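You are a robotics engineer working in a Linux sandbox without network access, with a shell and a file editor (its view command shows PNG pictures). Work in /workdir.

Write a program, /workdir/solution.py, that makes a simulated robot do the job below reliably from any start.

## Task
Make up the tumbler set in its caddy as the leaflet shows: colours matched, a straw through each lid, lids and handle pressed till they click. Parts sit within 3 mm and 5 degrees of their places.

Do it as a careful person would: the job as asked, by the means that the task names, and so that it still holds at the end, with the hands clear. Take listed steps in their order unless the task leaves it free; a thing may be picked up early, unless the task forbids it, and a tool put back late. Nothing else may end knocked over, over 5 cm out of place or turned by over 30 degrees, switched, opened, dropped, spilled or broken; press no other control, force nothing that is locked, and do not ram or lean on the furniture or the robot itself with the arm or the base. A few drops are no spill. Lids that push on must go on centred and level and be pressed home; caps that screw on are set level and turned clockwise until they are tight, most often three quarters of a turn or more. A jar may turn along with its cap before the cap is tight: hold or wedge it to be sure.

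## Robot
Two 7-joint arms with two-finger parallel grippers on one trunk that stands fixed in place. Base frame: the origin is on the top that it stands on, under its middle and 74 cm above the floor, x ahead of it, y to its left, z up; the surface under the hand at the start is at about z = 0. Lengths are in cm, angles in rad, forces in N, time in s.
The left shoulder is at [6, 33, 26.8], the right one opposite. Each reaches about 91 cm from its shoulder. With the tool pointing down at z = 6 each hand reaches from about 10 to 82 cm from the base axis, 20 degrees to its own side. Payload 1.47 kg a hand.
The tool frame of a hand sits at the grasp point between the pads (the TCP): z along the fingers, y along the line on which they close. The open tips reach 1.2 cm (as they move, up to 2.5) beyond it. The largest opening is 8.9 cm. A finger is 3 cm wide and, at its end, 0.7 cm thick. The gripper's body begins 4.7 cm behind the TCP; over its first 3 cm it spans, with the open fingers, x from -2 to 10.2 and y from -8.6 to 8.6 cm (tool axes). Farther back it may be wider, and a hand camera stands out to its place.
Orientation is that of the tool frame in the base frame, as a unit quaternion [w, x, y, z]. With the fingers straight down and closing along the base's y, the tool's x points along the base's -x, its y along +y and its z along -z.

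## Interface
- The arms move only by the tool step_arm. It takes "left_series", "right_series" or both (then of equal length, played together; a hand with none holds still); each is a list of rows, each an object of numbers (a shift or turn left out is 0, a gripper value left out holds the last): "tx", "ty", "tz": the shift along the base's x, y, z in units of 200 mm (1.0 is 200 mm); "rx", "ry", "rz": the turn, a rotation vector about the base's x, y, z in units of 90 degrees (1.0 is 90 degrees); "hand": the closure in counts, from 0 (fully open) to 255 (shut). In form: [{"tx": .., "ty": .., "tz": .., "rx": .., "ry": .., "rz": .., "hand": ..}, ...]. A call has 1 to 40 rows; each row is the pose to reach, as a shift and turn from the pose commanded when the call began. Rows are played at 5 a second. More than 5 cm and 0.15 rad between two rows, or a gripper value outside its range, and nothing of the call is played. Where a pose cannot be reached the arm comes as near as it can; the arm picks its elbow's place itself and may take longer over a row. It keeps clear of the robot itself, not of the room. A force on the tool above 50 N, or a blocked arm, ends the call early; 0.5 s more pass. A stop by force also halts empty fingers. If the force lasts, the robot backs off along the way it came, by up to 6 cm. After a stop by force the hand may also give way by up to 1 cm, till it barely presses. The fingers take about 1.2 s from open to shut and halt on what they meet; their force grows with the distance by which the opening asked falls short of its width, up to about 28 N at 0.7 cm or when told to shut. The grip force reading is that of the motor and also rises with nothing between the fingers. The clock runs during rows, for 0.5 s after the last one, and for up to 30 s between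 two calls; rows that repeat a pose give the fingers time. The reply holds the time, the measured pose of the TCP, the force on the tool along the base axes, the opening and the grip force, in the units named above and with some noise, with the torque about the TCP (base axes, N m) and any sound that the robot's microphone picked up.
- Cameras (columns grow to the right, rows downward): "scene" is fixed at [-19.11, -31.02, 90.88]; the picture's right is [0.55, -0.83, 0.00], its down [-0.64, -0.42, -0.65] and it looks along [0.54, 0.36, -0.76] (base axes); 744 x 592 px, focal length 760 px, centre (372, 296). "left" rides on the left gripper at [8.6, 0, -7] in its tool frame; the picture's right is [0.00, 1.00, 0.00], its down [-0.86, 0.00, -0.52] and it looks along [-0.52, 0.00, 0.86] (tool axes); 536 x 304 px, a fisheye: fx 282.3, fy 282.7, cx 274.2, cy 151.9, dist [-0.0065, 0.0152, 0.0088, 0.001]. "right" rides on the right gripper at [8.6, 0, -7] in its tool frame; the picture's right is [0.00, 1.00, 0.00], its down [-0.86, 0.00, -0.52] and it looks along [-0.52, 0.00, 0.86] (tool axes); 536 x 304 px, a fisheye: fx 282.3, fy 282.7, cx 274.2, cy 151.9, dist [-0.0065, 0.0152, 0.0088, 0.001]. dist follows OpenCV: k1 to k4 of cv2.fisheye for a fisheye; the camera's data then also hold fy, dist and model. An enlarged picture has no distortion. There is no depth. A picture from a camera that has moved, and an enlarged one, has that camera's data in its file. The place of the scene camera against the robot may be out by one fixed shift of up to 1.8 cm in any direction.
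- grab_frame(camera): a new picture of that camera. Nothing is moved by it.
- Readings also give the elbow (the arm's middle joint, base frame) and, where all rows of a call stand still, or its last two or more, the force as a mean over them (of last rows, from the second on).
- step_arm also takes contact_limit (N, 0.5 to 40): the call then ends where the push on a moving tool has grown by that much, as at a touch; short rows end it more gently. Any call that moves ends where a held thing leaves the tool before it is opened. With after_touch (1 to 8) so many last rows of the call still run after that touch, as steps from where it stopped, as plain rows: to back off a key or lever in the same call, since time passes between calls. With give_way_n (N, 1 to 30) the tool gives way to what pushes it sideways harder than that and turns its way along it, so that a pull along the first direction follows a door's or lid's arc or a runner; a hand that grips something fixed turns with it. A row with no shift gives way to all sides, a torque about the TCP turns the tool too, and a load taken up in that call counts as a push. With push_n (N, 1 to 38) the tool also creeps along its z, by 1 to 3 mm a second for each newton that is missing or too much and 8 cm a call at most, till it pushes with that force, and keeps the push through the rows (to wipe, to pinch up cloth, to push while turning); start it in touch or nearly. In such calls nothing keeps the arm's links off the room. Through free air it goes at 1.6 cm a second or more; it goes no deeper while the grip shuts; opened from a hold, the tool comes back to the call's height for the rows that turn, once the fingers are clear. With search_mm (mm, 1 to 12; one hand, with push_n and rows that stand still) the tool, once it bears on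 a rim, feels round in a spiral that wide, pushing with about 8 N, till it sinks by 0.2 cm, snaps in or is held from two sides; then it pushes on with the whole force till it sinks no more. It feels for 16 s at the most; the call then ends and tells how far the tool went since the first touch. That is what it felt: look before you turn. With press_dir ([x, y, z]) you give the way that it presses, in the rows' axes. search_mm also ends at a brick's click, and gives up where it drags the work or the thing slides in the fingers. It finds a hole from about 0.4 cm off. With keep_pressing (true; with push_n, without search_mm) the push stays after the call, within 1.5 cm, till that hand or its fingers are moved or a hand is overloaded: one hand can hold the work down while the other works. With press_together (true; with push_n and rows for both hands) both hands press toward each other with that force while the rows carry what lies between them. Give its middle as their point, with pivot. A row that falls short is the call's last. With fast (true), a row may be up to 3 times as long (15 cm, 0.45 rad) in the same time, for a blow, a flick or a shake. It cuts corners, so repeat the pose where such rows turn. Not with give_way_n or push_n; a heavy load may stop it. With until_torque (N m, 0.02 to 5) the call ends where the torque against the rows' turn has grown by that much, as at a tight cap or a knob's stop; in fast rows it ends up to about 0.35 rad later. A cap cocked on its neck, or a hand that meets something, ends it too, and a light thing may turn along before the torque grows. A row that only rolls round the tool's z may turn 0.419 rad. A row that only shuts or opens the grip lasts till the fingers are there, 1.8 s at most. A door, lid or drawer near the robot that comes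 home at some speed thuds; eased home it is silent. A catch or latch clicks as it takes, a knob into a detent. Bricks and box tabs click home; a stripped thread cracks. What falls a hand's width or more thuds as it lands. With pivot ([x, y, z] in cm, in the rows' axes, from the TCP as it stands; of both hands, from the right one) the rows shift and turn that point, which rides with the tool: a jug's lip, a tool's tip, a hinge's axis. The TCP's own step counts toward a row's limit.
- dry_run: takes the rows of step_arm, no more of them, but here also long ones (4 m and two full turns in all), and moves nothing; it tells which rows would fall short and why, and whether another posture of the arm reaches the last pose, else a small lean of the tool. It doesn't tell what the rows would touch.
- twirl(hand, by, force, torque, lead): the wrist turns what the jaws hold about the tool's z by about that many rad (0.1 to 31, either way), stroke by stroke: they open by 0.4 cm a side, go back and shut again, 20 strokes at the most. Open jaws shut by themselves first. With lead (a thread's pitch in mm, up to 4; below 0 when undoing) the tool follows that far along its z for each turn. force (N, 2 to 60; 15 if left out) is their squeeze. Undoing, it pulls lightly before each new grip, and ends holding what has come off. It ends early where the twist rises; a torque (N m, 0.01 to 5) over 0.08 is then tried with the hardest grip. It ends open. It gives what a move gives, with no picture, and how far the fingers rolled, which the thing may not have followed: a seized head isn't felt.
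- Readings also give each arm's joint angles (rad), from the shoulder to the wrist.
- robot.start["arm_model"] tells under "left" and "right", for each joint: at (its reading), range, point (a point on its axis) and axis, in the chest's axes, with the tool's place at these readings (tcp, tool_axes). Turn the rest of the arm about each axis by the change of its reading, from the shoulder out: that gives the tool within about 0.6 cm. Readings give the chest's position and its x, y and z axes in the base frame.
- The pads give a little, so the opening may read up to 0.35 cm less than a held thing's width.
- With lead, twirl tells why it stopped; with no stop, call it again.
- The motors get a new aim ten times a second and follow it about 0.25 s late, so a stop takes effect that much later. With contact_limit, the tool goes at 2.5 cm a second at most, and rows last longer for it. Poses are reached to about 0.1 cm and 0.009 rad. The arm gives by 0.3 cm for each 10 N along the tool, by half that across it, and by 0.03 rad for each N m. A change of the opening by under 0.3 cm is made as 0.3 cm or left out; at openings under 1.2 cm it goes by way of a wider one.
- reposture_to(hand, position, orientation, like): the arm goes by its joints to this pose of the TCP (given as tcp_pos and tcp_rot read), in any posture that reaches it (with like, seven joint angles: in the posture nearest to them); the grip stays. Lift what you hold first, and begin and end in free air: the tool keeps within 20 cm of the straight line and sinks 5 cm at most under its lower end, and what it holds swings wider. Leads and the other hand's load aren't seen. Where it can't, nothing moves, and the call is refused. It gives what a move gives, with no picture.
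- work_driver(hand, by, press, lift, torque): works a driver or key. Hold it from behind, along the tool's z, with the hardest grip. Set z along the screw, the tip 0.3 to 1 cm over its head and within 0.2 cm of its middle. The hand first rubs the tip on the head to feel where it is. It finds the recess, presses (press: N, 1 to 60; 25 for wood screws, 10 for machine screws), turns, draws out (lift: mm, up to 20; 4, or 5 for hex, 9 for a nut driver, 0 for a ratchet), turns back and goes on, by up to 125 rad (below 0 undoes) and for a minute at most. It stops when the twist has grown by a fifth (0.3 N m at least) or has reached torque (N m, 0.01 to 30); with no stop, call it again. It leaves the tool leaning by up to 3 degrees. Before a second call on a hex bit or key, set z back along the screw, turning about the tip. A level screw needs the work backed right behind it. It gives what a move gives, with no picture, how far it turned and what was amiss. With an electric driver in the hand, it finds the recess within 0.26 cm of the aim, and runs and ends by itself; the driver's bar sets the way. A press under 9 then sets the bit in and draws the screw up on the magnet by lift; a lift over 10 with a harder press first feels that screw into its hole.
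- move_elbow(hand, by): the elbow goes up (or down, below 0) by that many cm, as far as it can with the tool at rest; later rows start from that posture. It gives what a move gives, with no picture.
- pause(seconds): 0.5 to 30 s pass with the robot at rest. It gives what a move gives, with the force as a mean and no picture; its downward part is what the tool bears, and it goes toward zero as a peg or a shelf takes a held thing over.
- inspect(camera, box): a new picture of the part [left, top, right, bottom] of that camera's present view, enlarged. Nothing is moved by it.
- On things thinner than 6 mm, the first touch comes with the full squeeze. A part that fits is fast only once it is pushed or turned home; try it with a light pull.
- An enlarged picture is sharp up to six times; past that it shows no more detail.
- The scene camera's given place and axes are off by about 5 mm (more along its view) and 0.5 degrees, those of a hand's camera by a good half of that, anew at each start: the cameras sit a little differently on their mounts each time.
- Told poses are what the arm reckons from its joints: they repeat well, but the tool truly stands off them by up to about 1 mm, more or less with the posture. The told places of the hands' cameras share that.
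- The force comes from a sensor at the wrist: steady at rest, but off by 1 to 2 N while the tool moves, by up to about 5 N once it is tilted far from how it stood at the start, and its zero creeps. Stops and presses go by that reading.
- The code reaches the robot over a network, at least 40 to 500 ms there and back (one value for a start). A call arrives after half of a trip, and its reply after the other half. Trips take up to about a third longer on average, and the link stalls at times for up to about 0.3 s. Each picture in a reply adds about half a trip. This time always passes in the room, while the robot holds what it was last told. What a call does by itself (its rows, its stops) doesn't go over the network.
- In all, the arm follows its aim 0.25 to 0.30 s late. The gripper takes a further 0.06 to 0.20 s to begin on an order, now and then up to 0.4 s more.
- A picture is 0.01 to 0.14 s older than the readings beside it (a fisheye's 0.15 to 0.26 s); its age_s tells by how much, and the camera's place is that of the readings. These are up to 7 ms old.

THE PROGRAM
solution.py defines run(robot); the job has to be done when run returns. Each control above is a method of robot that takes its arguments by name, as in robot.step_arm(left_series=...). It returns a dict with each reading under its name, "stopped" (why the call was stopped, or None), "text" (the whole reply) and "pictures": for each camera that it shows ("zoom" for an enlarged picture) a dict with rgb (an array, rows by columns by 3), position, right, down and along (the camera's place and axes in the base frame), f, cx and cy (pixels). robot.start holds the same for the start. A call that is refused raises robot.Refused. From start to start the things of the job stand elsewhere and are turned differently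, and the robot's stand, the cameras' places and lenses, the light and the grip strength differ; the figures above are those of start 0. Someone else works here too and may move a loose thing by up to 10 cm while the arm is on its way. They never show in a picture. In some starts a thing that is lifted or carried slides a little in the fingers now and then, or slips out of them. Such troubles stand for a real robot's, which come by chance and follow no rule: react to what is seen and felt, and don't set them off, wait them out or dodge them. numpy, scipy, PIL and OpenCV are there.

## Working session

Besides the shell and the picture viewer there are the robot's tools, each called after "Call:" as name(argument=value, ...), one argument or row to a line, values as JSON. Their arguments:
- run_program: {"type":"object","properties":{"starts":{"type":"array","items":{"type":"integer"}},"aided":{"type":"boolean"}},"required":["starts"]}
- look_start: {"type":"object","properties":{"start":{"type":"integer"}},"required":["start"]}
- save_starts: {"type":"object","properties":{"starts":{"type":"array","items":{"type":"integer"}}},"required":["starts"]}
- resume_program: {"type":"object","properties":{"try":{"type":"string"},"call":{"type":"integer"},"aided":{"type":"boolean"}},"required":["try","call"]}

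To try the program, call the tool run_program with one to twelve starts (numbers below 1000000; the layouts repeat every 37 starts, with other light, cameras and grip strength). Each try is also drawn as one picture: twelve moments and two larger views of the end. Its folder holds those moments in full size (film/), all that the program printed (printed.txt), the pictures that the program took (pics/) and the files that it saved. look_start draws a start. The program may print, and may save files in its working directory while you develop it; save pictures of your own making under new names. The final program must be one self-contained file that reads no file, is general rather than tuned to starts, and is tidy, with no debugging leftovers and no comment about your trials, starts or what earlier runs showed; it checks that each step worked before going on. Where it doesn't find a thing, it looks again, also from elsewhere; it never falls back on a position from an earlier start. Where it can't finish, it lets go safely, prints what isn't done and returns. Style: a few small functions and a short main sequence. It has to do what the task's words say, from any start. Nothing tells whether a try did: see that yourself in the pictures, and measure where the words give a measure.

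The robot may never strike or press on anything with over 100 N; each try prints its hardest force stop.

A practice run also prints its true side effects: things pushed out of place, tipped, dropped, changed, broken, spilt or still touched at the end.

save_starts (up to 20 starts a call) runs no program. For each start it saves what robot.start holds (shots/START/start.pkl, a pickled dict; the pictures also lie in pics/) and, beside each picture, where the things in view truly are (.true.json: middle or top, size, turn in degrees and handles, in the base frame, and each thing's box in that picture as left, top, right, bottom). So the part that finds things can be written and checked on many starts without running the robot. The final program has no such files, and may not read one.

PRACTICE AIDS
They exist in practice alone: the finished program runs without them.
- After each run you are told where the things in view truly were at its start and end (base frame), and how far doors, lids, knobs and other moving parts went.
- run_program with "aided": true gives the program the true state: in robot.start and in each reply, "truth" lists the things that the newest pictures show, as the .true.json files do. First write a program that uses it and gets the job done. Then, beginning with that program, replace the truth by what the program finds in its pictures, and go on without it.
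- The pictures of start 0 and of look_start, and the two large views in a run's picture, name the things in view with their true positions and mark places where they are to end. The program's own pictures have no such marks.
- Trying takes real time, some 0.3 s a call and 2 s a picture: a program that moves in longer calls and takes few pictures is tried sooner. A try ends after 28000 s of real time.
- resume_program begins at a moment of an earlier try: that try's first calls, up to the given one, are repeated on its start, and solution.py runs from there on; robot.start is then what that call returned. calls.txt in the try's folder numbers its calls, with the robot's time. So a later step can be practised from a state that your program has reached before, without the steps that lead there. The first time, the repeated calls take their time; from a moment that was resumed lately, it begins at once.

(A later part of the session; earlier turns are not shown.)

```bash
cd /workdir && ls runs/044_start1028 runs/044_start1028/film && cat runs/044_start1028/printed.txt | cut -c1-200 && python - <<'E'
import cv2,glob,numpy as np
ims=[]
for r in sorted(glob.glob('runs/044_*')):
    f=sorted(glob.glob(r+'/film/*.png')); 
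    print(r,[x.split('/')[-1] for x in f][-3:]) if not ims else None
    ims.append((r,f))
E
```

```text
runs/044_start1028:
calls.txt
film
film.png
pics
printed.txt
solution.py

runs/044_start1028/film:
00_0s.png
01_61s.png
02_101s.png
03_168s.png
04_272s.png
05_389s.png
06_609s.png
07_807s.png
08_996s.png
09_1236s.png
10_1445s.png
11_1725s.png
Trouble: the green tumbler slipped out of the fingers
Trouble: the blue tumbler slipped out of the fingers
Trouble: the pink lid is not where it should be
Trouble: the blue tumbler is not where it should be
Trouble: the blue lid is not where it should be
Trouble: the blue lid is not where it should be
Trouble: the blue straw slipped out of the fingers
Trouble: the blue straw slipped out of the fingers
The set is made up.
runs/044_start1008 ['09_849s.png', '10_993s.png', '11_1106s.png']
```

View /workdir/runs/044_start1028/film.png

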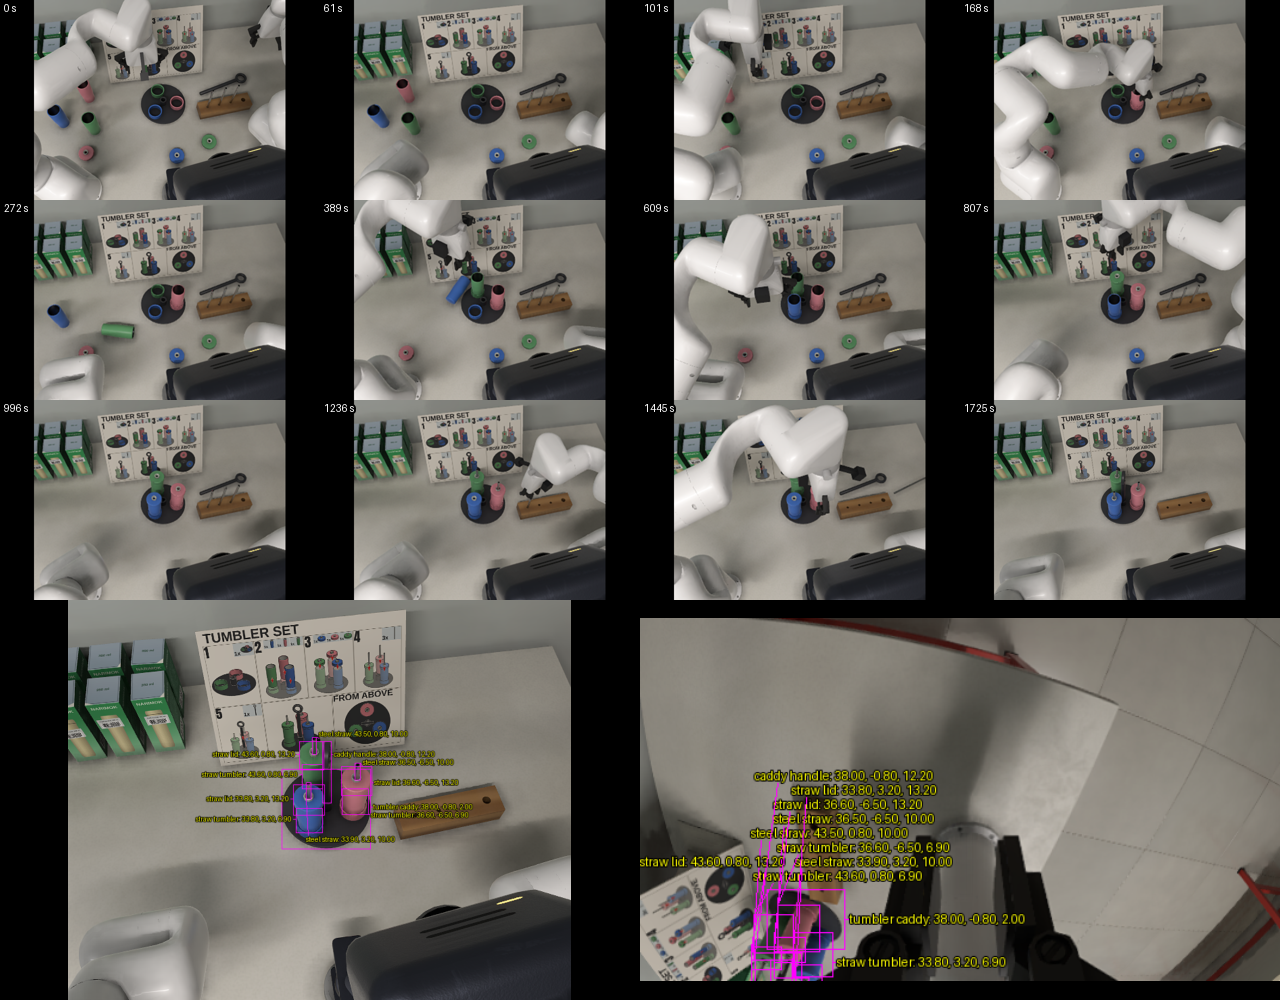

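```bash
cd /workdir && ls runs/044_start1028/pics | head -8; ls runs/044_start1028/pics | wc -l; awk '{print $1,$2,$4}' runs/044_start1028/calls.txt | awk '$2>760 && $2<1240 && ($3=="inspect"||$3=="grab_frame"){printf "%s:%s:%s ",$1,$2,substr($3,1,1)}'; echo; ls runs/044_start1028/pics | grep png | tr '\n' ' ' | cut -c1-3000
```

```text
000_left.json
000_left.png
000_right.json
000_right.png
000_scene.json
000_scene.png
006_left.json
006_left.png
390
336:765.8:i 339:772.0:i 345:781.8:i 346:782.3:i 352:797.7:i 357:805.1:i 372:837.7:i 375:844.2:i 381:852.9:i 387:868.7:g 389:872.8:g 391:876.8:g 393:880.9:g 395:885.0:g 397:889.0:g 401:898.6:g 403:902.7:g 405:906.8:g 407:910.8:g 410:916.6:g 412:920.7:g 415:935.4:i 416:935.9:i 422:951.2:i 431:972.8:g 433:976.9:g 435:981.0:g 437:985.0:g 439:989.1:g 441:993.1:g 445:1004.8:g 447:1008.9:g 449:1013.0:g 451:1017.0:g 455:1025.9:g 457:1030.0:g 461:1045.1:i 469:1065.2:i 472:1071.6:i 478:1079.4:i 479:1079.9:i 485:1094.8:i 493:1112.8:i 509:1140.1:i 512:1146.3:i 518:1155.2:i 519:1155.7:i 527:1177.8:i 533:1185.8:i 536:1192.2:i 542:1200.2:i 543:1200.7:i 551:1223.0:i 557:1231.5:i 560:1237.7:i 
000_left.png 000_right.png 000_scene.png 006_left.png 009_left.png 011_left.png 014_left.png 016_left.png 019_left.png 024_right.png 027_right.png 029_right.png 032_right.png 034_right.png 037_right.png 041_zoom.png 048_zoom.png 051_zoom.png 055_zoom.png 063_zoom.png 067_zoom.png 070_zoom.png 077_zoom.png 084_zoom.png 087_zoom.png 094_zoom.png 095_zoom.png 103_zoom.png 110_zoom.png 114_zoom.png 125_left.png 128_left.png 130_left.png 132_left.png 135_left.png 137_left.png 142_right.png 144_right.png 146_right.png 148_right.png 151_right.png 153_right.png 161_zoom.png 164_zoom.png 175_zoom.png 186_zoom.png 187_zoom.png 194_zoom.png 201_zoom.png 204_zoom.png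 217_left.png 219_left.png 221_left.png 223_left.png 226_left.png 228_left.png 232_right.png 234_right.png 237_right.png 239_right.png 241_right.png 243_right.png 253_zoom.png 257_left.png 267_zoom.png 278_zoom.png 279_zoom.png 290_zoom.png 299_zoom.png 302_zoom.png 310_left.png 312_left.png 315_left.png 317_left.png 319_left.png 321_left.png 325_right.png 327_right.png 330_right.png 332_right.png 334_right.png 336_right.png 343_zoom.png 346_zoom.png 352_zoom.png 353_zoom.png 359_zoom.png 365_zoom.png 384_zoom.png 387_zoom.png 393_zoom.png 394_zoom.png 400_zoom.png 405_zoom.png 421_zoom.png 424_zoom.png 431_zoom.png 437_left.png 439_left.png 441_left.png 443_left.png 445_left.png 447_left.png 452_right.png 454_right.png 456_right.png 458_right.png 462_right.png 464_right.png 467_zoom.png 468_zoom.png 475_zoom.png 484_left.png 486_left.png 488_left.png 490_left.png 492_left.png 494_left.png 499_right.png 501_right.png 503_right.png 505_right.png 509_right.png 511_right.png 515_zoom.png 524_zoom.png 527_zoom.png 533_zoom.png 534_zoom.png 540_zoom.png 549_zoom.png 565_zoom.png 568_zoom.png 574_zoom.png 575_zoom.png 584_zoom.png 590_zoom.png 593_zoom.png 599_zoom.png 600_zoom.png 608_zoom.png 614_zoom.png 618_zoom.png 624_zoom.png 630_left.png 632_left.png 634_left.png 636_left.png 638_left.png 640_left.png 644_right.png 646_right.png 648_right.png 651_right.png 653_right.png 662_left.png 664_left.png 666_left.png 668_left.png 670_left.png 672_left.png 676_right.png 678_right.png 680_right.png 683_right.png 685_right.png 687_right.png 692_zoom.png 695_right.png 728_left.png 731_left.png 733_left.png 735_left.png 737_left.png 739_left.png 743_right.png 745_right.png 747_right.png 749_right.png 751_right.png 753_right.png 758_zoom.png 762_right.png 773_zoom.png 783_zoom.png 784_zoom.png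 792_zoom.png 801_zoom.png 804_right.png 814_zoom.png 824_zoom.png 825_zoom.png 826_zoom.png 833_zoom.png 841_zoom.png 
```

```bash
cd /workdir && python - <<'E'
import cv2,numpy as np
ims=[]
for n in (290,393,400,405,431,467,468,475,515,524,533,590):
    im=cv2.imread(f'runs/044_start1028/pics/{n:03d}_zoom.png'); im=cv2.resize(im,(360,360),interpolation=cv2.INTER_AREA)
    cv2.putText(im,str(n),(5,18),0,.6,(0,255,255),2); ims.append(im)
cv2.imwrite('tmp/a.png',np.vstack([np.hstack(ims[i:i+4]) for i in range(0,12,4)]))
E
cat runs/044_start1028/pics/431_zoom.json | head -c 600
```

```text
{"position": [37.2, 5.11, 37.01], "right": [0.7139, -0.7003, 0.0026], "down": [-0.6001, -0.61, 0.5175], "along": [-0.3609, -0.371, -0.8557], "f": 1267.2, "cx": 351.5, "cy": 771.2, "age_s": 0.171}
```

View /workdir/tmp/a.png

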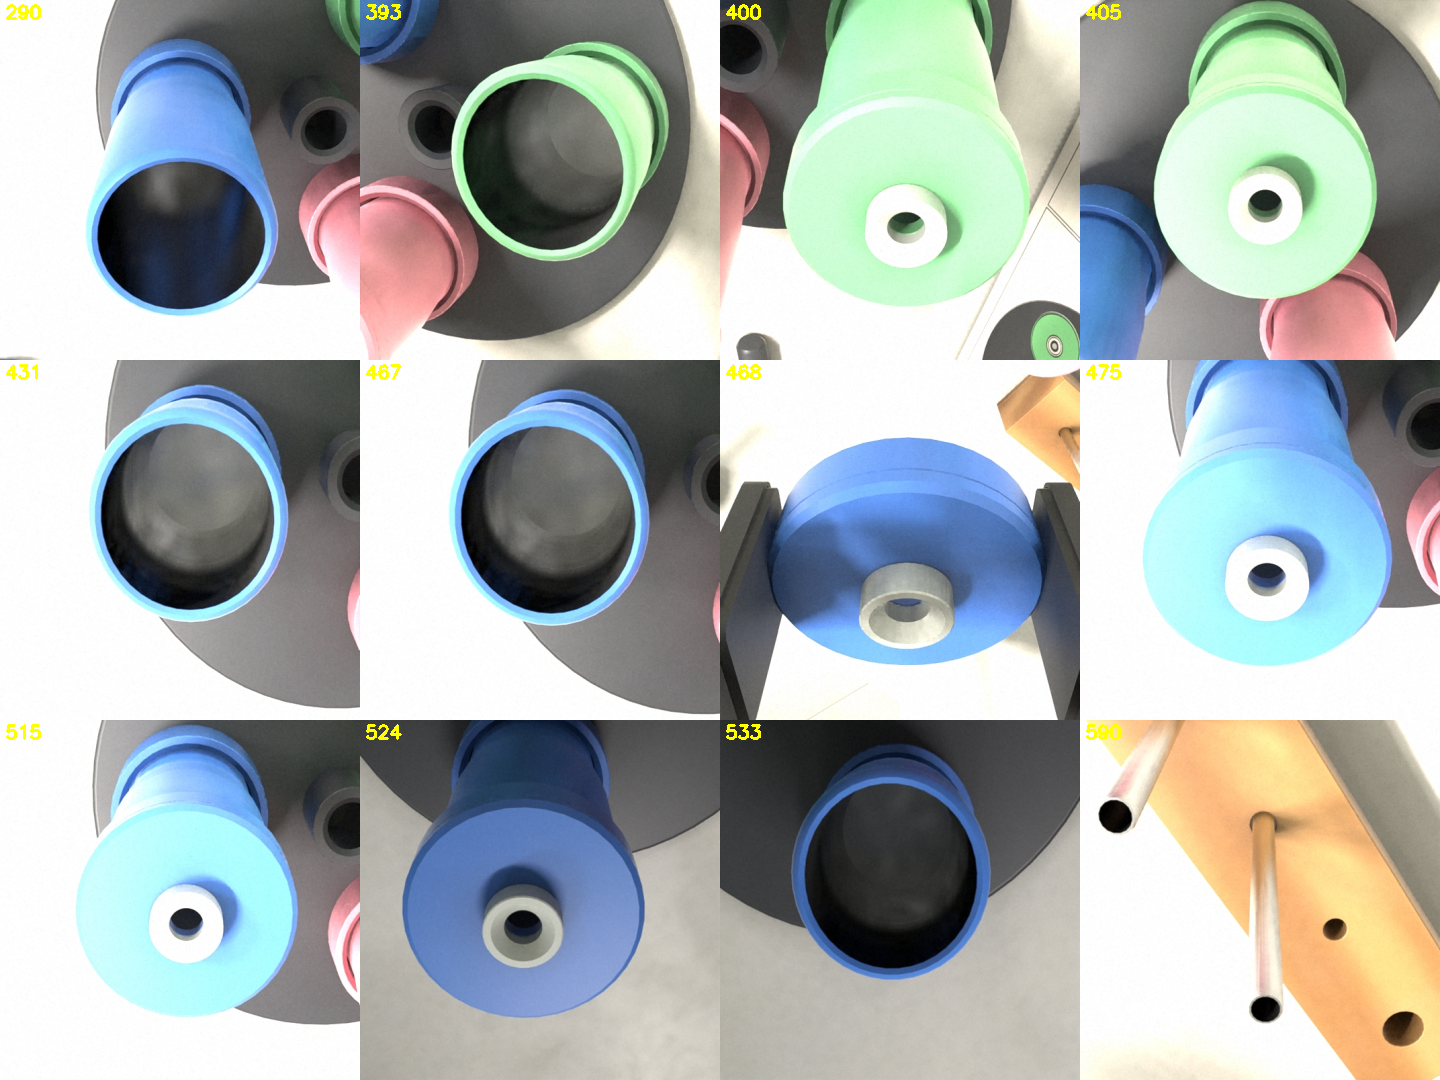

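```bash
cd /workdir && cat > tmp/d35.py <<'E'
import cv2,glob,numpy as np,sys
from multiprocessing import Pool
def one(r):
    best=(0,'',0); white=0
    for f in glob.glob(r+'/pics/*_zoom.png'):
        im=cv2.imread(f)[::4,::4].astype(int); b,g,rr=np.moveaxis(im,-1,0)
        c=((b>235)&(rr<b-50)&(g-rr>b-g)).mean(); white=max(white,(im.min(2)>240).mean())
        if c>best[0]: best=(c,f.split('/')[-1],np.median(b[(b>235)&(rr<b-50)&(g-rr>b-g)]))
    return r[5:],round(best[0],3),best[1],best[2],round(white,2)
R=[r for r in sorted(glob.glob('runs/0[34]*')) if glob.glob(r+'/pics/*_zoom.png')]
res=Pool(4).map(one,R); print(len(res))
for x in sorted(res,key=lambda x:-x[1])[:14]: print(*x)
print(np.round(np.percentile([x[4] for x in res],[50,75,90,97,100]),2))
E
python tmp/d35.py
```

```text
77
044_start1028 0.278 475_zoom.png 255.0 0.71
030_start21 0  0 0.1
031_start27 0  0 0.0
032_start22 0  0 0
033_start29 0  0 0.21
033_start30 0  0 0
033_start31 0  0 0.13
033_start33 0  0 0.1
033_start35 0  0 0.0
033_start36 0  0 0.01
034_start33 0  0 0.0
035_start30 0  0 0
036_start0 0  0 0.01
036_start11 0  0 0
[0.01 0.06 0.1  0.28 0.71]
```

```bash
cd /workdir && cmp solution.py dev/main.py && echo same && wc -l solution.py && ls runs | tail -15 && ls runs/044_start1008 runs/044_start1008/film
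```

```text
same
1066 solution.py
043_start136
043_start137
043_start147
044_start1008
044_start1011
044_start1014
044_start1016
044_start1017
044_start1018
044_start1020
044_start1021
044_start1022
044_start1026
044_start1027
044_start1028
runs/044_start1008:
calls.txt
film
film.png
pics
printed.txt
solution.py

runs/044_start1008/film:
00_0s.png
01_44s.png
02_92s.png
03_128s.png
04_188s.png
05_275s.png
06_382s.png
07_527s.png
08_727s.png
09_849s.png
10_993s.png
11_1106s.png
```

```bash
cd /workdir && sed -n 1,420p solution.py
```

```text
"""Makes up the tumbler set in its caddy: tumblers, lids, straws, handle. Lengths are in cm."""
from collections import namedtuple
from contextlib import suppress
from itertools import cycle, product

import cv2
import numpy as np
from numpy.linalg import inv, norm
from scipy.ndimage import gaussian_filter1d, map_coordinates
from scipy.spatial.transform import Rotation

X, Y, Z = np.eye(3)
DEG = np.pi / 180


class Miss(Exception):
    """A step did not go as it should."""


class Misfit(Miss):
    """Something did not fit, though all things are where they should be."""


# ------------------------------------------------------------------ poses (4 x 4 matrices)

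def frame(place=(0, 0, 0), turn=(0, 0, 0)):
    pose = np.eye(4)
    pose[:3, :3], pose[:3, 3] = Rotation.from_rotvec(turn).as_matrix(), place
    return pose


def spin(angle, axis=Z):
    return frame(turn=angle * axis)


def above(pose, height):
    return frame(height * Z) @ pose


def at(pose, points):
    return np.asarray(points) @ pose[:3, :3].T + pose[:3, 3]


def turn_of(pose):
    return Rotation.from_matrix(pose[:3, :3]).as_rotvec()


def unit(vectors):
    return vectors / (norm(vectors, axis=-1, keepdims=True) + 1e-9)


def hoop(radius, z, count=12):
    angles = np.arange(count) * 2 * np.pi / count
    return np.c_[radius * np.cos(angles), radius * np.sin(angles), np.full(count, z)]


def lattice(xs, ys, zs):
    return np.array(list(product(xs, ys, zs)), float)


def flanks(side, length):
    """Points beside a lying rod, and beyond its ends."""
    beyond = [-2, -1.5, -1, length + 1, length + 1.5, length + 2]
    return np.r_[lattice([0], (-side, side), np.linspace(0, length, 9)), lattice([0], [0], beyond)]


def pointing(place, heading, lean=0):
    """The tool pointing down, its camera toward the heading, its fingers leaning that way."""
    return frame(place, heading * Z) @ DOWN @ spin(lean, Y)


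def upright(pose):
    """The tool's pose without its lean."""
    return pointing(pose[:3, 3], np.arctan2(pose[0, 1], -pose[1, 1]))


def lying(radius, length, slopes):
    """Poses of a rod that lies on the table, or with one end on something, in any direction."""
    return [yaw @ frame((radius + max(0, -length * np.sin(slope))) * Z, (90 * DEG - slope) * Y)
            for yaw in YAWS for slope in np.radians(slopes)]


def leaning(heights, tilts):
    """Poses of a thing that stands askew on something."""
    return [yaw @ frame(height * Z, tilt * DEG * Y) for yaw, height, tilt in product(YAWS[::10], heights, tilts)]


def on_axis(pose, point):
    """The nearest point on the pose's z axis."""
    return at(pose, at(inv(pose), point) * Z)


def stands(pose):
    """Whether it is about upright, either way up."""
    return abs(pose[2, 2]) > .9


def plumb(pose):
    return abs(pose[2, 2]) > .9999


def by_top(grasp):
    """Whether a thing with this pose in the tool frame is held from its top."""
    return grasp[2, 2] < -.8


DOWN = spin(np.pi, X)
HEADINGS = np.radians(np.arange(0, 360, 15))
YAWS = [spin(angle * DEG) for angle in range(0, 360, 3)]


# ------------------------------------------------------------------ the things

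# Chroma (r - g, g - b) / (r + g + b) of each material, where the table counts as white.
CHROMA = {'pink': (.14, -.03), 'green': (-.16, .12), 'blue': (-.11, -.23), 'wood': (.09, .08)}
SHADES = [*CHROMA, 'dark', 'line', 'gleam']
RING_ANGLES = {'pink': 0, 'green': 120, 'blue': 240}

# How far a fit may shift and turn a pose, along and about its own axes.
STANDING, TURNING = (1, 1, 0, 0, 0, 0), (1, 1, 0, 0, 0, .2)
FREE, LOOSE = (1, 1, 1, .1, .1, .05), (.4, .4, .4, .02, .02, .1)

# At a tube's outline its shade falls (sign 1), rises (-1) or changes either way (0).
# It shows from above only (face 1), from below only (-1) or from all sides (0).
Tube = namedtuple('Tube', 'shade sign radius low high bore pose ends face', defaults=(0, np.eye(4), (-1, 1), 0))


class Thing:
    """A shape of tubes along its z axis, and where it belongs: at an offset on its host."""
    rests = ()              # (poses it may rest in, marks that then tell it from afar), the likeliest first
    odd_rests = ()          # groups of such, where the marks may mislead and the outline has to decide
    proof = .5              # the share of its outline that a close look has to show
    slack = FREE            # how far such a look may move it where it does not stand plumb
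    turns = HEADINGS        # the turns about its axis in which it fits its seat
    rolls = ()              # turns about its axis, as it lies, that only a close look tells apart
    clicks = False

    def __init__(self, name, tubes, host=None, offset=None, seated=False):
        self.name, self.tubes, self.host, self.offset, self.seated = name, tubes, host, offset, seated
        self.pose, self.offered, self.clicked, self.tried = None, False, False, []
        self.skin = np.concatenate([
            at(tube.pose, hoop(tube.radius, z, int(4 * tube.radius) + 4)) for tube in tubes
            for z in np.linspace(tube.low, tube.high, int((tube.high - tube.low) / 1.5) + 2)])

    @property
    def seat(self):
        return self.host.pose @ self.offset

    @property
    def span(self):
        """How wide it is between the fingers, taken as it rests."""
        return self.width if stands(self.pose) else self.girth

    @property
    def done(self):
        return self.seated and (self.clicked or not self.clicks)

    def spine(self, pose):
        return list(at(pose, lattice([0], [0], np.arange(0, self.top, 2))))

    def likenesses(self, pose):
        """Other poses that look like this one from afar."""
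        return []

    def guesses(self, pose, reach=.8):
        """Starts (handicap, pose, reach) for a fit near the pose."""
        return [(0, pose, .3), (.03, pose, reach), *((.08, other, reach) for other in self.likenesses(pose))]


class Caddy(Thing):
    def __init__(self):
        super().__init__('caddy', [Tube('dark', 1, 9.58, 0, .55)])
        self.socket = Thing('socket', [Tube('dark', 1, .82, 3.83, 3.83)], self, np.eye(4), True)
        self.rings = {colour: Thing(colour + ' ring', [Tube(colour, 1, 2.89, .6, 3, 2.41)], self,
                                    spin(angle * DEG) @ frame(5.8 * X), True)
                      for colour, angle in RING_ANGLES.items()}
        rings = [(colour, .45, at(ring.offset, hoop(2.6, 3))) for colour, ring in self.rings.items()]
        self.rests = [(YAWS, [('dark', .3, hoop(9, 1)), ('dark', -.3, hoop(10.5, 1)), *rings])]


class Tumbler(Thing):
    width, girth, top, hold, depth = 4.92, 4.85, 12.5, 11, 2.4

    def __init__(self, colour, ring):
        tubes = [Tube(colour, 1, 2.53, 5.2, 12.3, ends=[1]), Tube(colour, 1, 2.33, .15, 2.5, ends=[-1]),
                 Tube('dark', 1, 2.22, 12.5, 12.5, face=1)]
        super().__init__(colour + ' tumbler', tubes, ring, frame(.6 * Z))
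        upright = [(colour, .6, np.r_[hoop(1.5, 2), hoop(1.5, 6)]), (colour, -.6, hoop(4.5, 2)),
                   ('dark', .6, hoop(1.3, 12)), ('dark', -.4, hoop(3.5, 12))]
        fallen = [(colour, 2, lattice([0], (-1.5, 0, 1.5), range(1, 12))), (colour, -3, flanks(4, 12.5))]
        self.rests = [([np.eye(4)], upright)]
        self.odd_rests = [(leaning([1], (2, 12)), upright)], [(lying(2.45, 12.5, (0, 15, -15)), fallen)]

    def likenesses(self, pose):
        return [] if stands(pose) else [pose @ frame(12.5 * Z, np.pi * Y)]


class Lid(Thing):
    width, girth, top, hold, depth = 5.87, 5.87, 1.55, 2.3, 1
    clicks, press_gap = True, 2.6

    def __init__(self, colour, tumbler):
        tubes = [Tube(colour, 1, 2.92, 0, 1.38), Tube(colour, -1, .93, 1.55, 2.2, face=1),
                 Tube(colour, -1, .46, 1.05, 1.05, face=-1)]
        super().__init__(colour + ' lid', tubes, tumbler, frame(11.5 * Z))
        marks = [(colour, 1.3, hoop(2.2, 1)), (colour, -1, hoop(4, 1)), (colour, -.3, hoop(.3, 2))]
        self.rests = [([np.eye(4)], marks)]
        marks = [*marks, (colour, -.8, hoop(2, 8))]
        self.odd_rests = [(leaning((1, 3), (2, 20)), marks)], [(leaning([12], (2, 20)), marks)]

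    def likenesses(self, pose):
        return [pose @ frame(2.2 * Z, np.pi * Y)]


class Straw(Thing):
    width, girth, top, hold, depth = .81, .81, 17.5, 16.5, 13.05
    proof, slack = .3, LOOSE

    def __init__(self, colour, lid):
        tubes = [Tube('dark', 0, .4, 0, 17.4, ends=[-1]), Tube('dark', 1, .33, 17.5, 17.5)]
        super().__init__(colour + ' straw', tubes, lid, frame(-10.85 * Z))
        rod, elbow_room = lattice([0], [0], range(1, 18)), lattice([0], (-4, 4), (-3, 0, 3))
        in_block = [('line', .64, rod[:6:-1]), ('wood', .32, hoop(1.5, 3.5)), ('dark', .11, [17.5 * Z]),
                    ('dark', -.17, rod[7:14])]
        fallen = [('line', 1.33, rod), ('gleam', .28, rod), ('gleam', -.77, flanks(1.5, 17.5)), ('dark', -.39, rod),
                  ('line', -.14, elbow_room)]
        self.rests = [([frame(.6 * Z)], in_block), (lying(.4, 17.5, (0, 6)), fallen)]


class Handle(Thing):
    width, girth, top, hold, depth = 1.2, 1.6, 23.1, 21.8, 3.4
    turns, rolls, proof, slack = (0, np.pi), HEADINGS[1:13] - np.pi / 2, .3, LOOSE
    clicks, press_gap = True, 0

    def __init__(self, socket):
        eye = frame(20.6 * Z, 90 * DEG * Y)
        tubes = [Tube('dark', 0, .8, 0, 17.5, ends=[-1]), Tube('dark', 1, 2.5, -.6, .6, 1.6, eye)]
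        super().__init__('handle', tubes, socket, frame(.6 * Z))
        rod, beyond = np.linspace(.7, 17, 10), lattice([0], [0], (-1, -1.5, -2, 24, 24.5, 25))
        body = [('dark', .7, lattice([0], [0], rod)), ('dark', .5, at(eye, hoop(2.05, 0)))]
        flat = [('dark', -.2, [eye[:3, 3]]), ('dark', -1, np.r_[lattice([0], (-1.8, 1.8), rod), beyond])]
        on_edge = [('dark', -.3, lattice([0], [3], range(4))),
                   ('dark', -1, np.r_[lattice((-1.8, 1.8), [0], rod * 1.3), beyond])]
        self.odd_rests = [[(lying(.8, 20, (0, 9, 18, -9, -18)), body + flat),
                           ([pose @ spin(90 * DEG) for pose in lying(.8, 20, (5, 12, 19))], body + on_edge)]]


# ------------------------------------------------------------------ seeing

CORNER, CELL, CELLS = np.array([-20., -75, 1]), np.array([.5, .5, 1]), (190, 320, 18)
GRID = np.moveaxis(np.indices(CELLS), 0, -1) * CELL + CORNER
FADES = {'dark': (55, 61), 'line': (48, 62)}    # so far ahead these shades are print on the leaflet or a box
FINGER_ROW = 190        # the fingers fill a hand camera's picture from this row down


def camera_pose(picture):
    return np.r_[np.transpose([picture[k] for k in ('right', 'down', 'along', 'position')]), [[0, 0, 0, 1]]]


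def pixels(lens, pose, points):
    rays = at(inv(pose), points)
    if 'dist' in lens:
        angle = np.arctan2(norm(rays[..., :2], axis=-1), rays[..., 2])[..., None]
        flat = unit(rays[..., :2]) * angle * np.polyval([*lens['dist'][::-1], 1], angle ** 2)
    else:
        flat = rays[..., :2] / np.maximum(rays[..., 2:], .1)
    return flat * (lens['f'], lens.get('fy', lens['f'])) + (lens['cx'] - .5, lens['cy'] - .5)


def table_tint(picture):
    total = picture['rgb'].sum(2)
    return np.median(picture['rgb'][total >= np.median(total)], axis=0)


class View:
    """A picture of an arm's camera, split into how much of each shade it shows."""

    def __init__(self, arm, picture):
        self.arm, self.lens = arm, picture
        self.load = at(arm.pose @ arm.grasp, arm.thing.skin) if arm.thing else None
        rgb = cv2.GaussianBlur((picture['rgb'] / arm.tint).astype(np.float32), (0, 0), .7)
        rgb /= np.percentile(rgb.max(2), 75)
        self.total, self.shades = rgb.sum(2), {'dark': 1 - 2 * rgb.max(2) + rgb.min(2)}
        u, v = rgb[..., 0] - rgb[..., 1], rgb[..., 1] - rgb[..., 2]
        for shade, (a, b) in CHROMA.items():
            self.shades[shade] = np.maximum(a * u + b * v - 1.5 * abs(a * v - b * u), 0) / (a * a + b * b) / 2

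    @property
    def pose(self):
        return camera_pose(self.lens) @ self.arm.mount

    def sample(self, shade, points):
        """The shade where these points appear; nan outside the picture."""
        where = np.moveaxis(pixels(self.lens, self.pose, points), -1, 0)[::-1]
        return map_coordinates(self.shades[shade], where, order=1, cval=np.nan)

    def window(self):
        """1 where neither the fingers nor their load are in the way."""
        window = np.zeros_like(self.total)
        window[:FINGER_ROW] = 1
        if self.load is not None:
            cv2.fillConvexPoly(window, cv2.convexHull(pixels(self.lens, self.pose, self.load).astype(np.int32)), 0)
        return window

    def masks(self):
        """For each of SHADES, 1 where the picture shows it and 0 where not."""
        gleams, strokes = (cv2.morphologyEx(np.log(self.total + .3), kind, np.ones((9, 9)))
                           for kind in (cv2.MORPH_TOPHAT, cv2.MORPH_BLACKHAT))
        thin = [20 * (gleams + strokes), 25 * cv2.dilate(gleams, np.ones((3, 3)))]
        shares = [5.5 * self.shades[shade] / (self.total + .2) for shade in CHROMA]
        return np.clip(np.array([*shares, 3.5 * self.shades['dark'], *thin]) - 1, 0, 1)


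def fuse(views):
    """For each shade, how far the views agree that it fills each cell over the table."""
    points = GRID.reshape(CELLS[0], -1, 3)
    filled, weights = np.zeros((len(SHADES), *points.shape[:2]), np.float32), .1
    for view in views:
        u, v = np.moveaxis(pixels(view.lens, view.pose, points).astype(np.float32), -1, 0)
        weight = unit(points - view.pose[:3, 3])[..., 2] ** 4 * cv2.remap(view.window(), u, v, cv2.INTER_NEAREST)
        filled += weight * [cv2.remap(mask, u, v, cv2.INTER_LINEAR) for mask in view.masks()]
        weights = weights + weight
    for shade, fade in FADES.items():
        filled[SHADES.index(shade)] *= np.interp(points[..., 0], fade, (1, 0))
    return (filled / weights).reshape(-1, *CELLS)


def cells_near(point, radius):
    return norm((GRID - point)[..., :2], axis=-1) < radius


def match(filled, poses, marks, taken):
    """The best score of the marks (shade, weight, points) anywhere but near the spots taken, and its pose."""
    shades = np.concatenate([[SHADES.index(shade)] * len(points) for shade, _, points in marks])
    weights = np.concatenate([[weight / len(points)] * len(points) for _, weight, points in marks])
    points = np.concatenate([points for *_, points in marks])
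    free = np.pad(np.ones(np.subtract(CELLS[:2], 60), np.uint8), 30)
    for x, y in (np.reshape(taken, (-1, 3)) - CORNER)[:, :2] / CELL[:2]:
        cv2.circle(free, (round(y), round(x)), 6, 0, -1)
    strides, best = np.array(filled.strides) // filled.itemsize, (0, None)
    for pose in poses:
        cells = np.rint(at(pose, points) / CELL - Z).astype(int)
        cells[:, 2] = cells[:, 2].clip(0, CELLS[2] - 1)
        seeds = np.argwhere(filled[shades[0], ..., cells[0, 2]] * free > .3) - cells[0, :2]
        index = (seeds @ strides[1:3])[:, None] + np.c_[shades, cells] @ strides
        scores = filled.take(index, mode='clip') @ weights
        if len(seeds) and scores.max() > best[0]:
            best = scores.max(), frame([*seeds[scores.argmax()] * CELL[:2] + CORNER[:2], 0]) @ pose
    return best


def outline(tube, pose, eye):
    """Points of the tube's outline as seen from the eye, and the way out across it at each."""
    pose = pose @ tube.pose
    eye, radial = at(inv(pose), eye), hoop(1, 0, 48)
    points, outward = [], []
    for face, (radius, wall) in product(tube.ends, ((tube.radius, 1), (tube.bore, -1))):
        rim = radial * radius + (tube.high if face > 0 else tube.low) * Z
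        ray = eye - rim
        shows = (face * ray[:, 2] * wall * (radial * ray).sum(1) < 0) & (radius > 0)
        steep = unit(ray)[:, 2]
        shows &= ((wall > 0) | (abs(steep) > .5)) & ((tube.face == 0) | (tube.face * steep > .35))
        across = unit(np.cross(np.cross(Z, radial), ray))
        across *= np.sign((across * (wall * radial + face * Z)).sum(1, keepdims=True))
        points.append(rim[shows])
        outward.append(across[shows])
    length = tube.high - tube.low
    heights = np.linspace(tube.low + .3, tube.high - .3, max(int(length / .4), 8))[:, None]
    for side in (-1, 1) if length > 1 and norm(eye[:2]) > tube.radius else ():
        across = spin(np.arctan2(eye[1], eye[0]) + side * np.arccos(tube.radius / norm(eye[:2])))[:3, 0]
        points.append(across * tube.radius + heights * Z)
        outward.append(across + 0 * heights)
    return at(pose, np.concatenate(points)), np.concatenate(outward) @ pose[:3, :3].T


def edges(view, tube, pose, reach):
    """The outline points in the picture, how far out the edge lies at each, and how clear it is."""
    points, outward = outline(tube, pose, view.pose[:3, 3])
    steps = np.linspace(-1.3, 1.3, 27) * reach
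    profile = view.sample(tube.shade, points[:, None] + outward[:, None] * steps[:, None])
    seen = ~np.isnan(profile).any(1)
    slope = gaussian_filter1d(profile[seen], 1.5, axis=1, order=1)
    slope = np.maximum(-tube.sign * slope if tube.sign else abs(slope), 0)
    peak = slope[:, 3:-3].argmax(1) + 3
    before, top, after = (slope[np.arange(len(peak)), peak + k] for k in (-1, 0, 1))
    clear = np.clip(top / .01 - .3, 0, 1) * (top > np.maximum(before, after))
    offset = steps[peak] + (after - before) / (4 * top - 2 * before - 2 * after + 1e-9) * reach / 10
    return points[seen], outward[seen], offset * (clear > 0), clear


def fit(views, tubes, pose, slack, reach, mount_slack=(0,) * 6):
    """Shifts and turns the pose, by about its slack, till the outline lies on the edges seen.

    Returns the pose and the share of the outline that agrees. With mount_slack it also corrects
    how the views' camera sits on its hand.
    """
    scale, moved = np.r_[slack, mount_slack], np.zeros(12)
    for span in np.geomspace(reach, .2, 6):
        rows, offsets, clear = [], [], []
        for view, tube in product(views, tubes):
            points, outward, offset, sure = edges(view, tube, pose, span)
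            row = []
            for body, sign in ((pose, 1), (view.pose, -1)):
                way = sign * outward @ body[:3, :3]
                row += [way, np.cross(at(inv(body), points), way)]
            rows.append(np.hstack(row) * scale)
            offsets.append(offset)
            clear.append(sure)
        rows, offsets, clear = map(np.concatenate, (rows, offsets, clear))
        step = np.zeros(12)
        for tolerance in span * np.array([1, .6, .4, .3, .3]):
            weighted = rows.T * clear * 25 / (1 + ((offsets - rows @ step) / tolerance) ** 2) ** 2
            step = np.linalg.solve(weighted @ rows + np.eye(12), weighted @ offsets - moved)
        moved += step
        shift, turn, mount_shift, mount_turn = (step * scale).reshape(4, 3)
        pose = pose @ frame(shift, turn)
        views[0].arm.mount = views[0].arm.mount @ frame(mount_shift, mount_turn)
    telling = norm(rows[:, :6], axis=1)
    agreeing = telling * clear * (abs(offsets - rows @ step) < .08)
    return pose, agreeing.sum() / (telling.sum() + 1e-9) * min(len(clear) / 20, 1)
```

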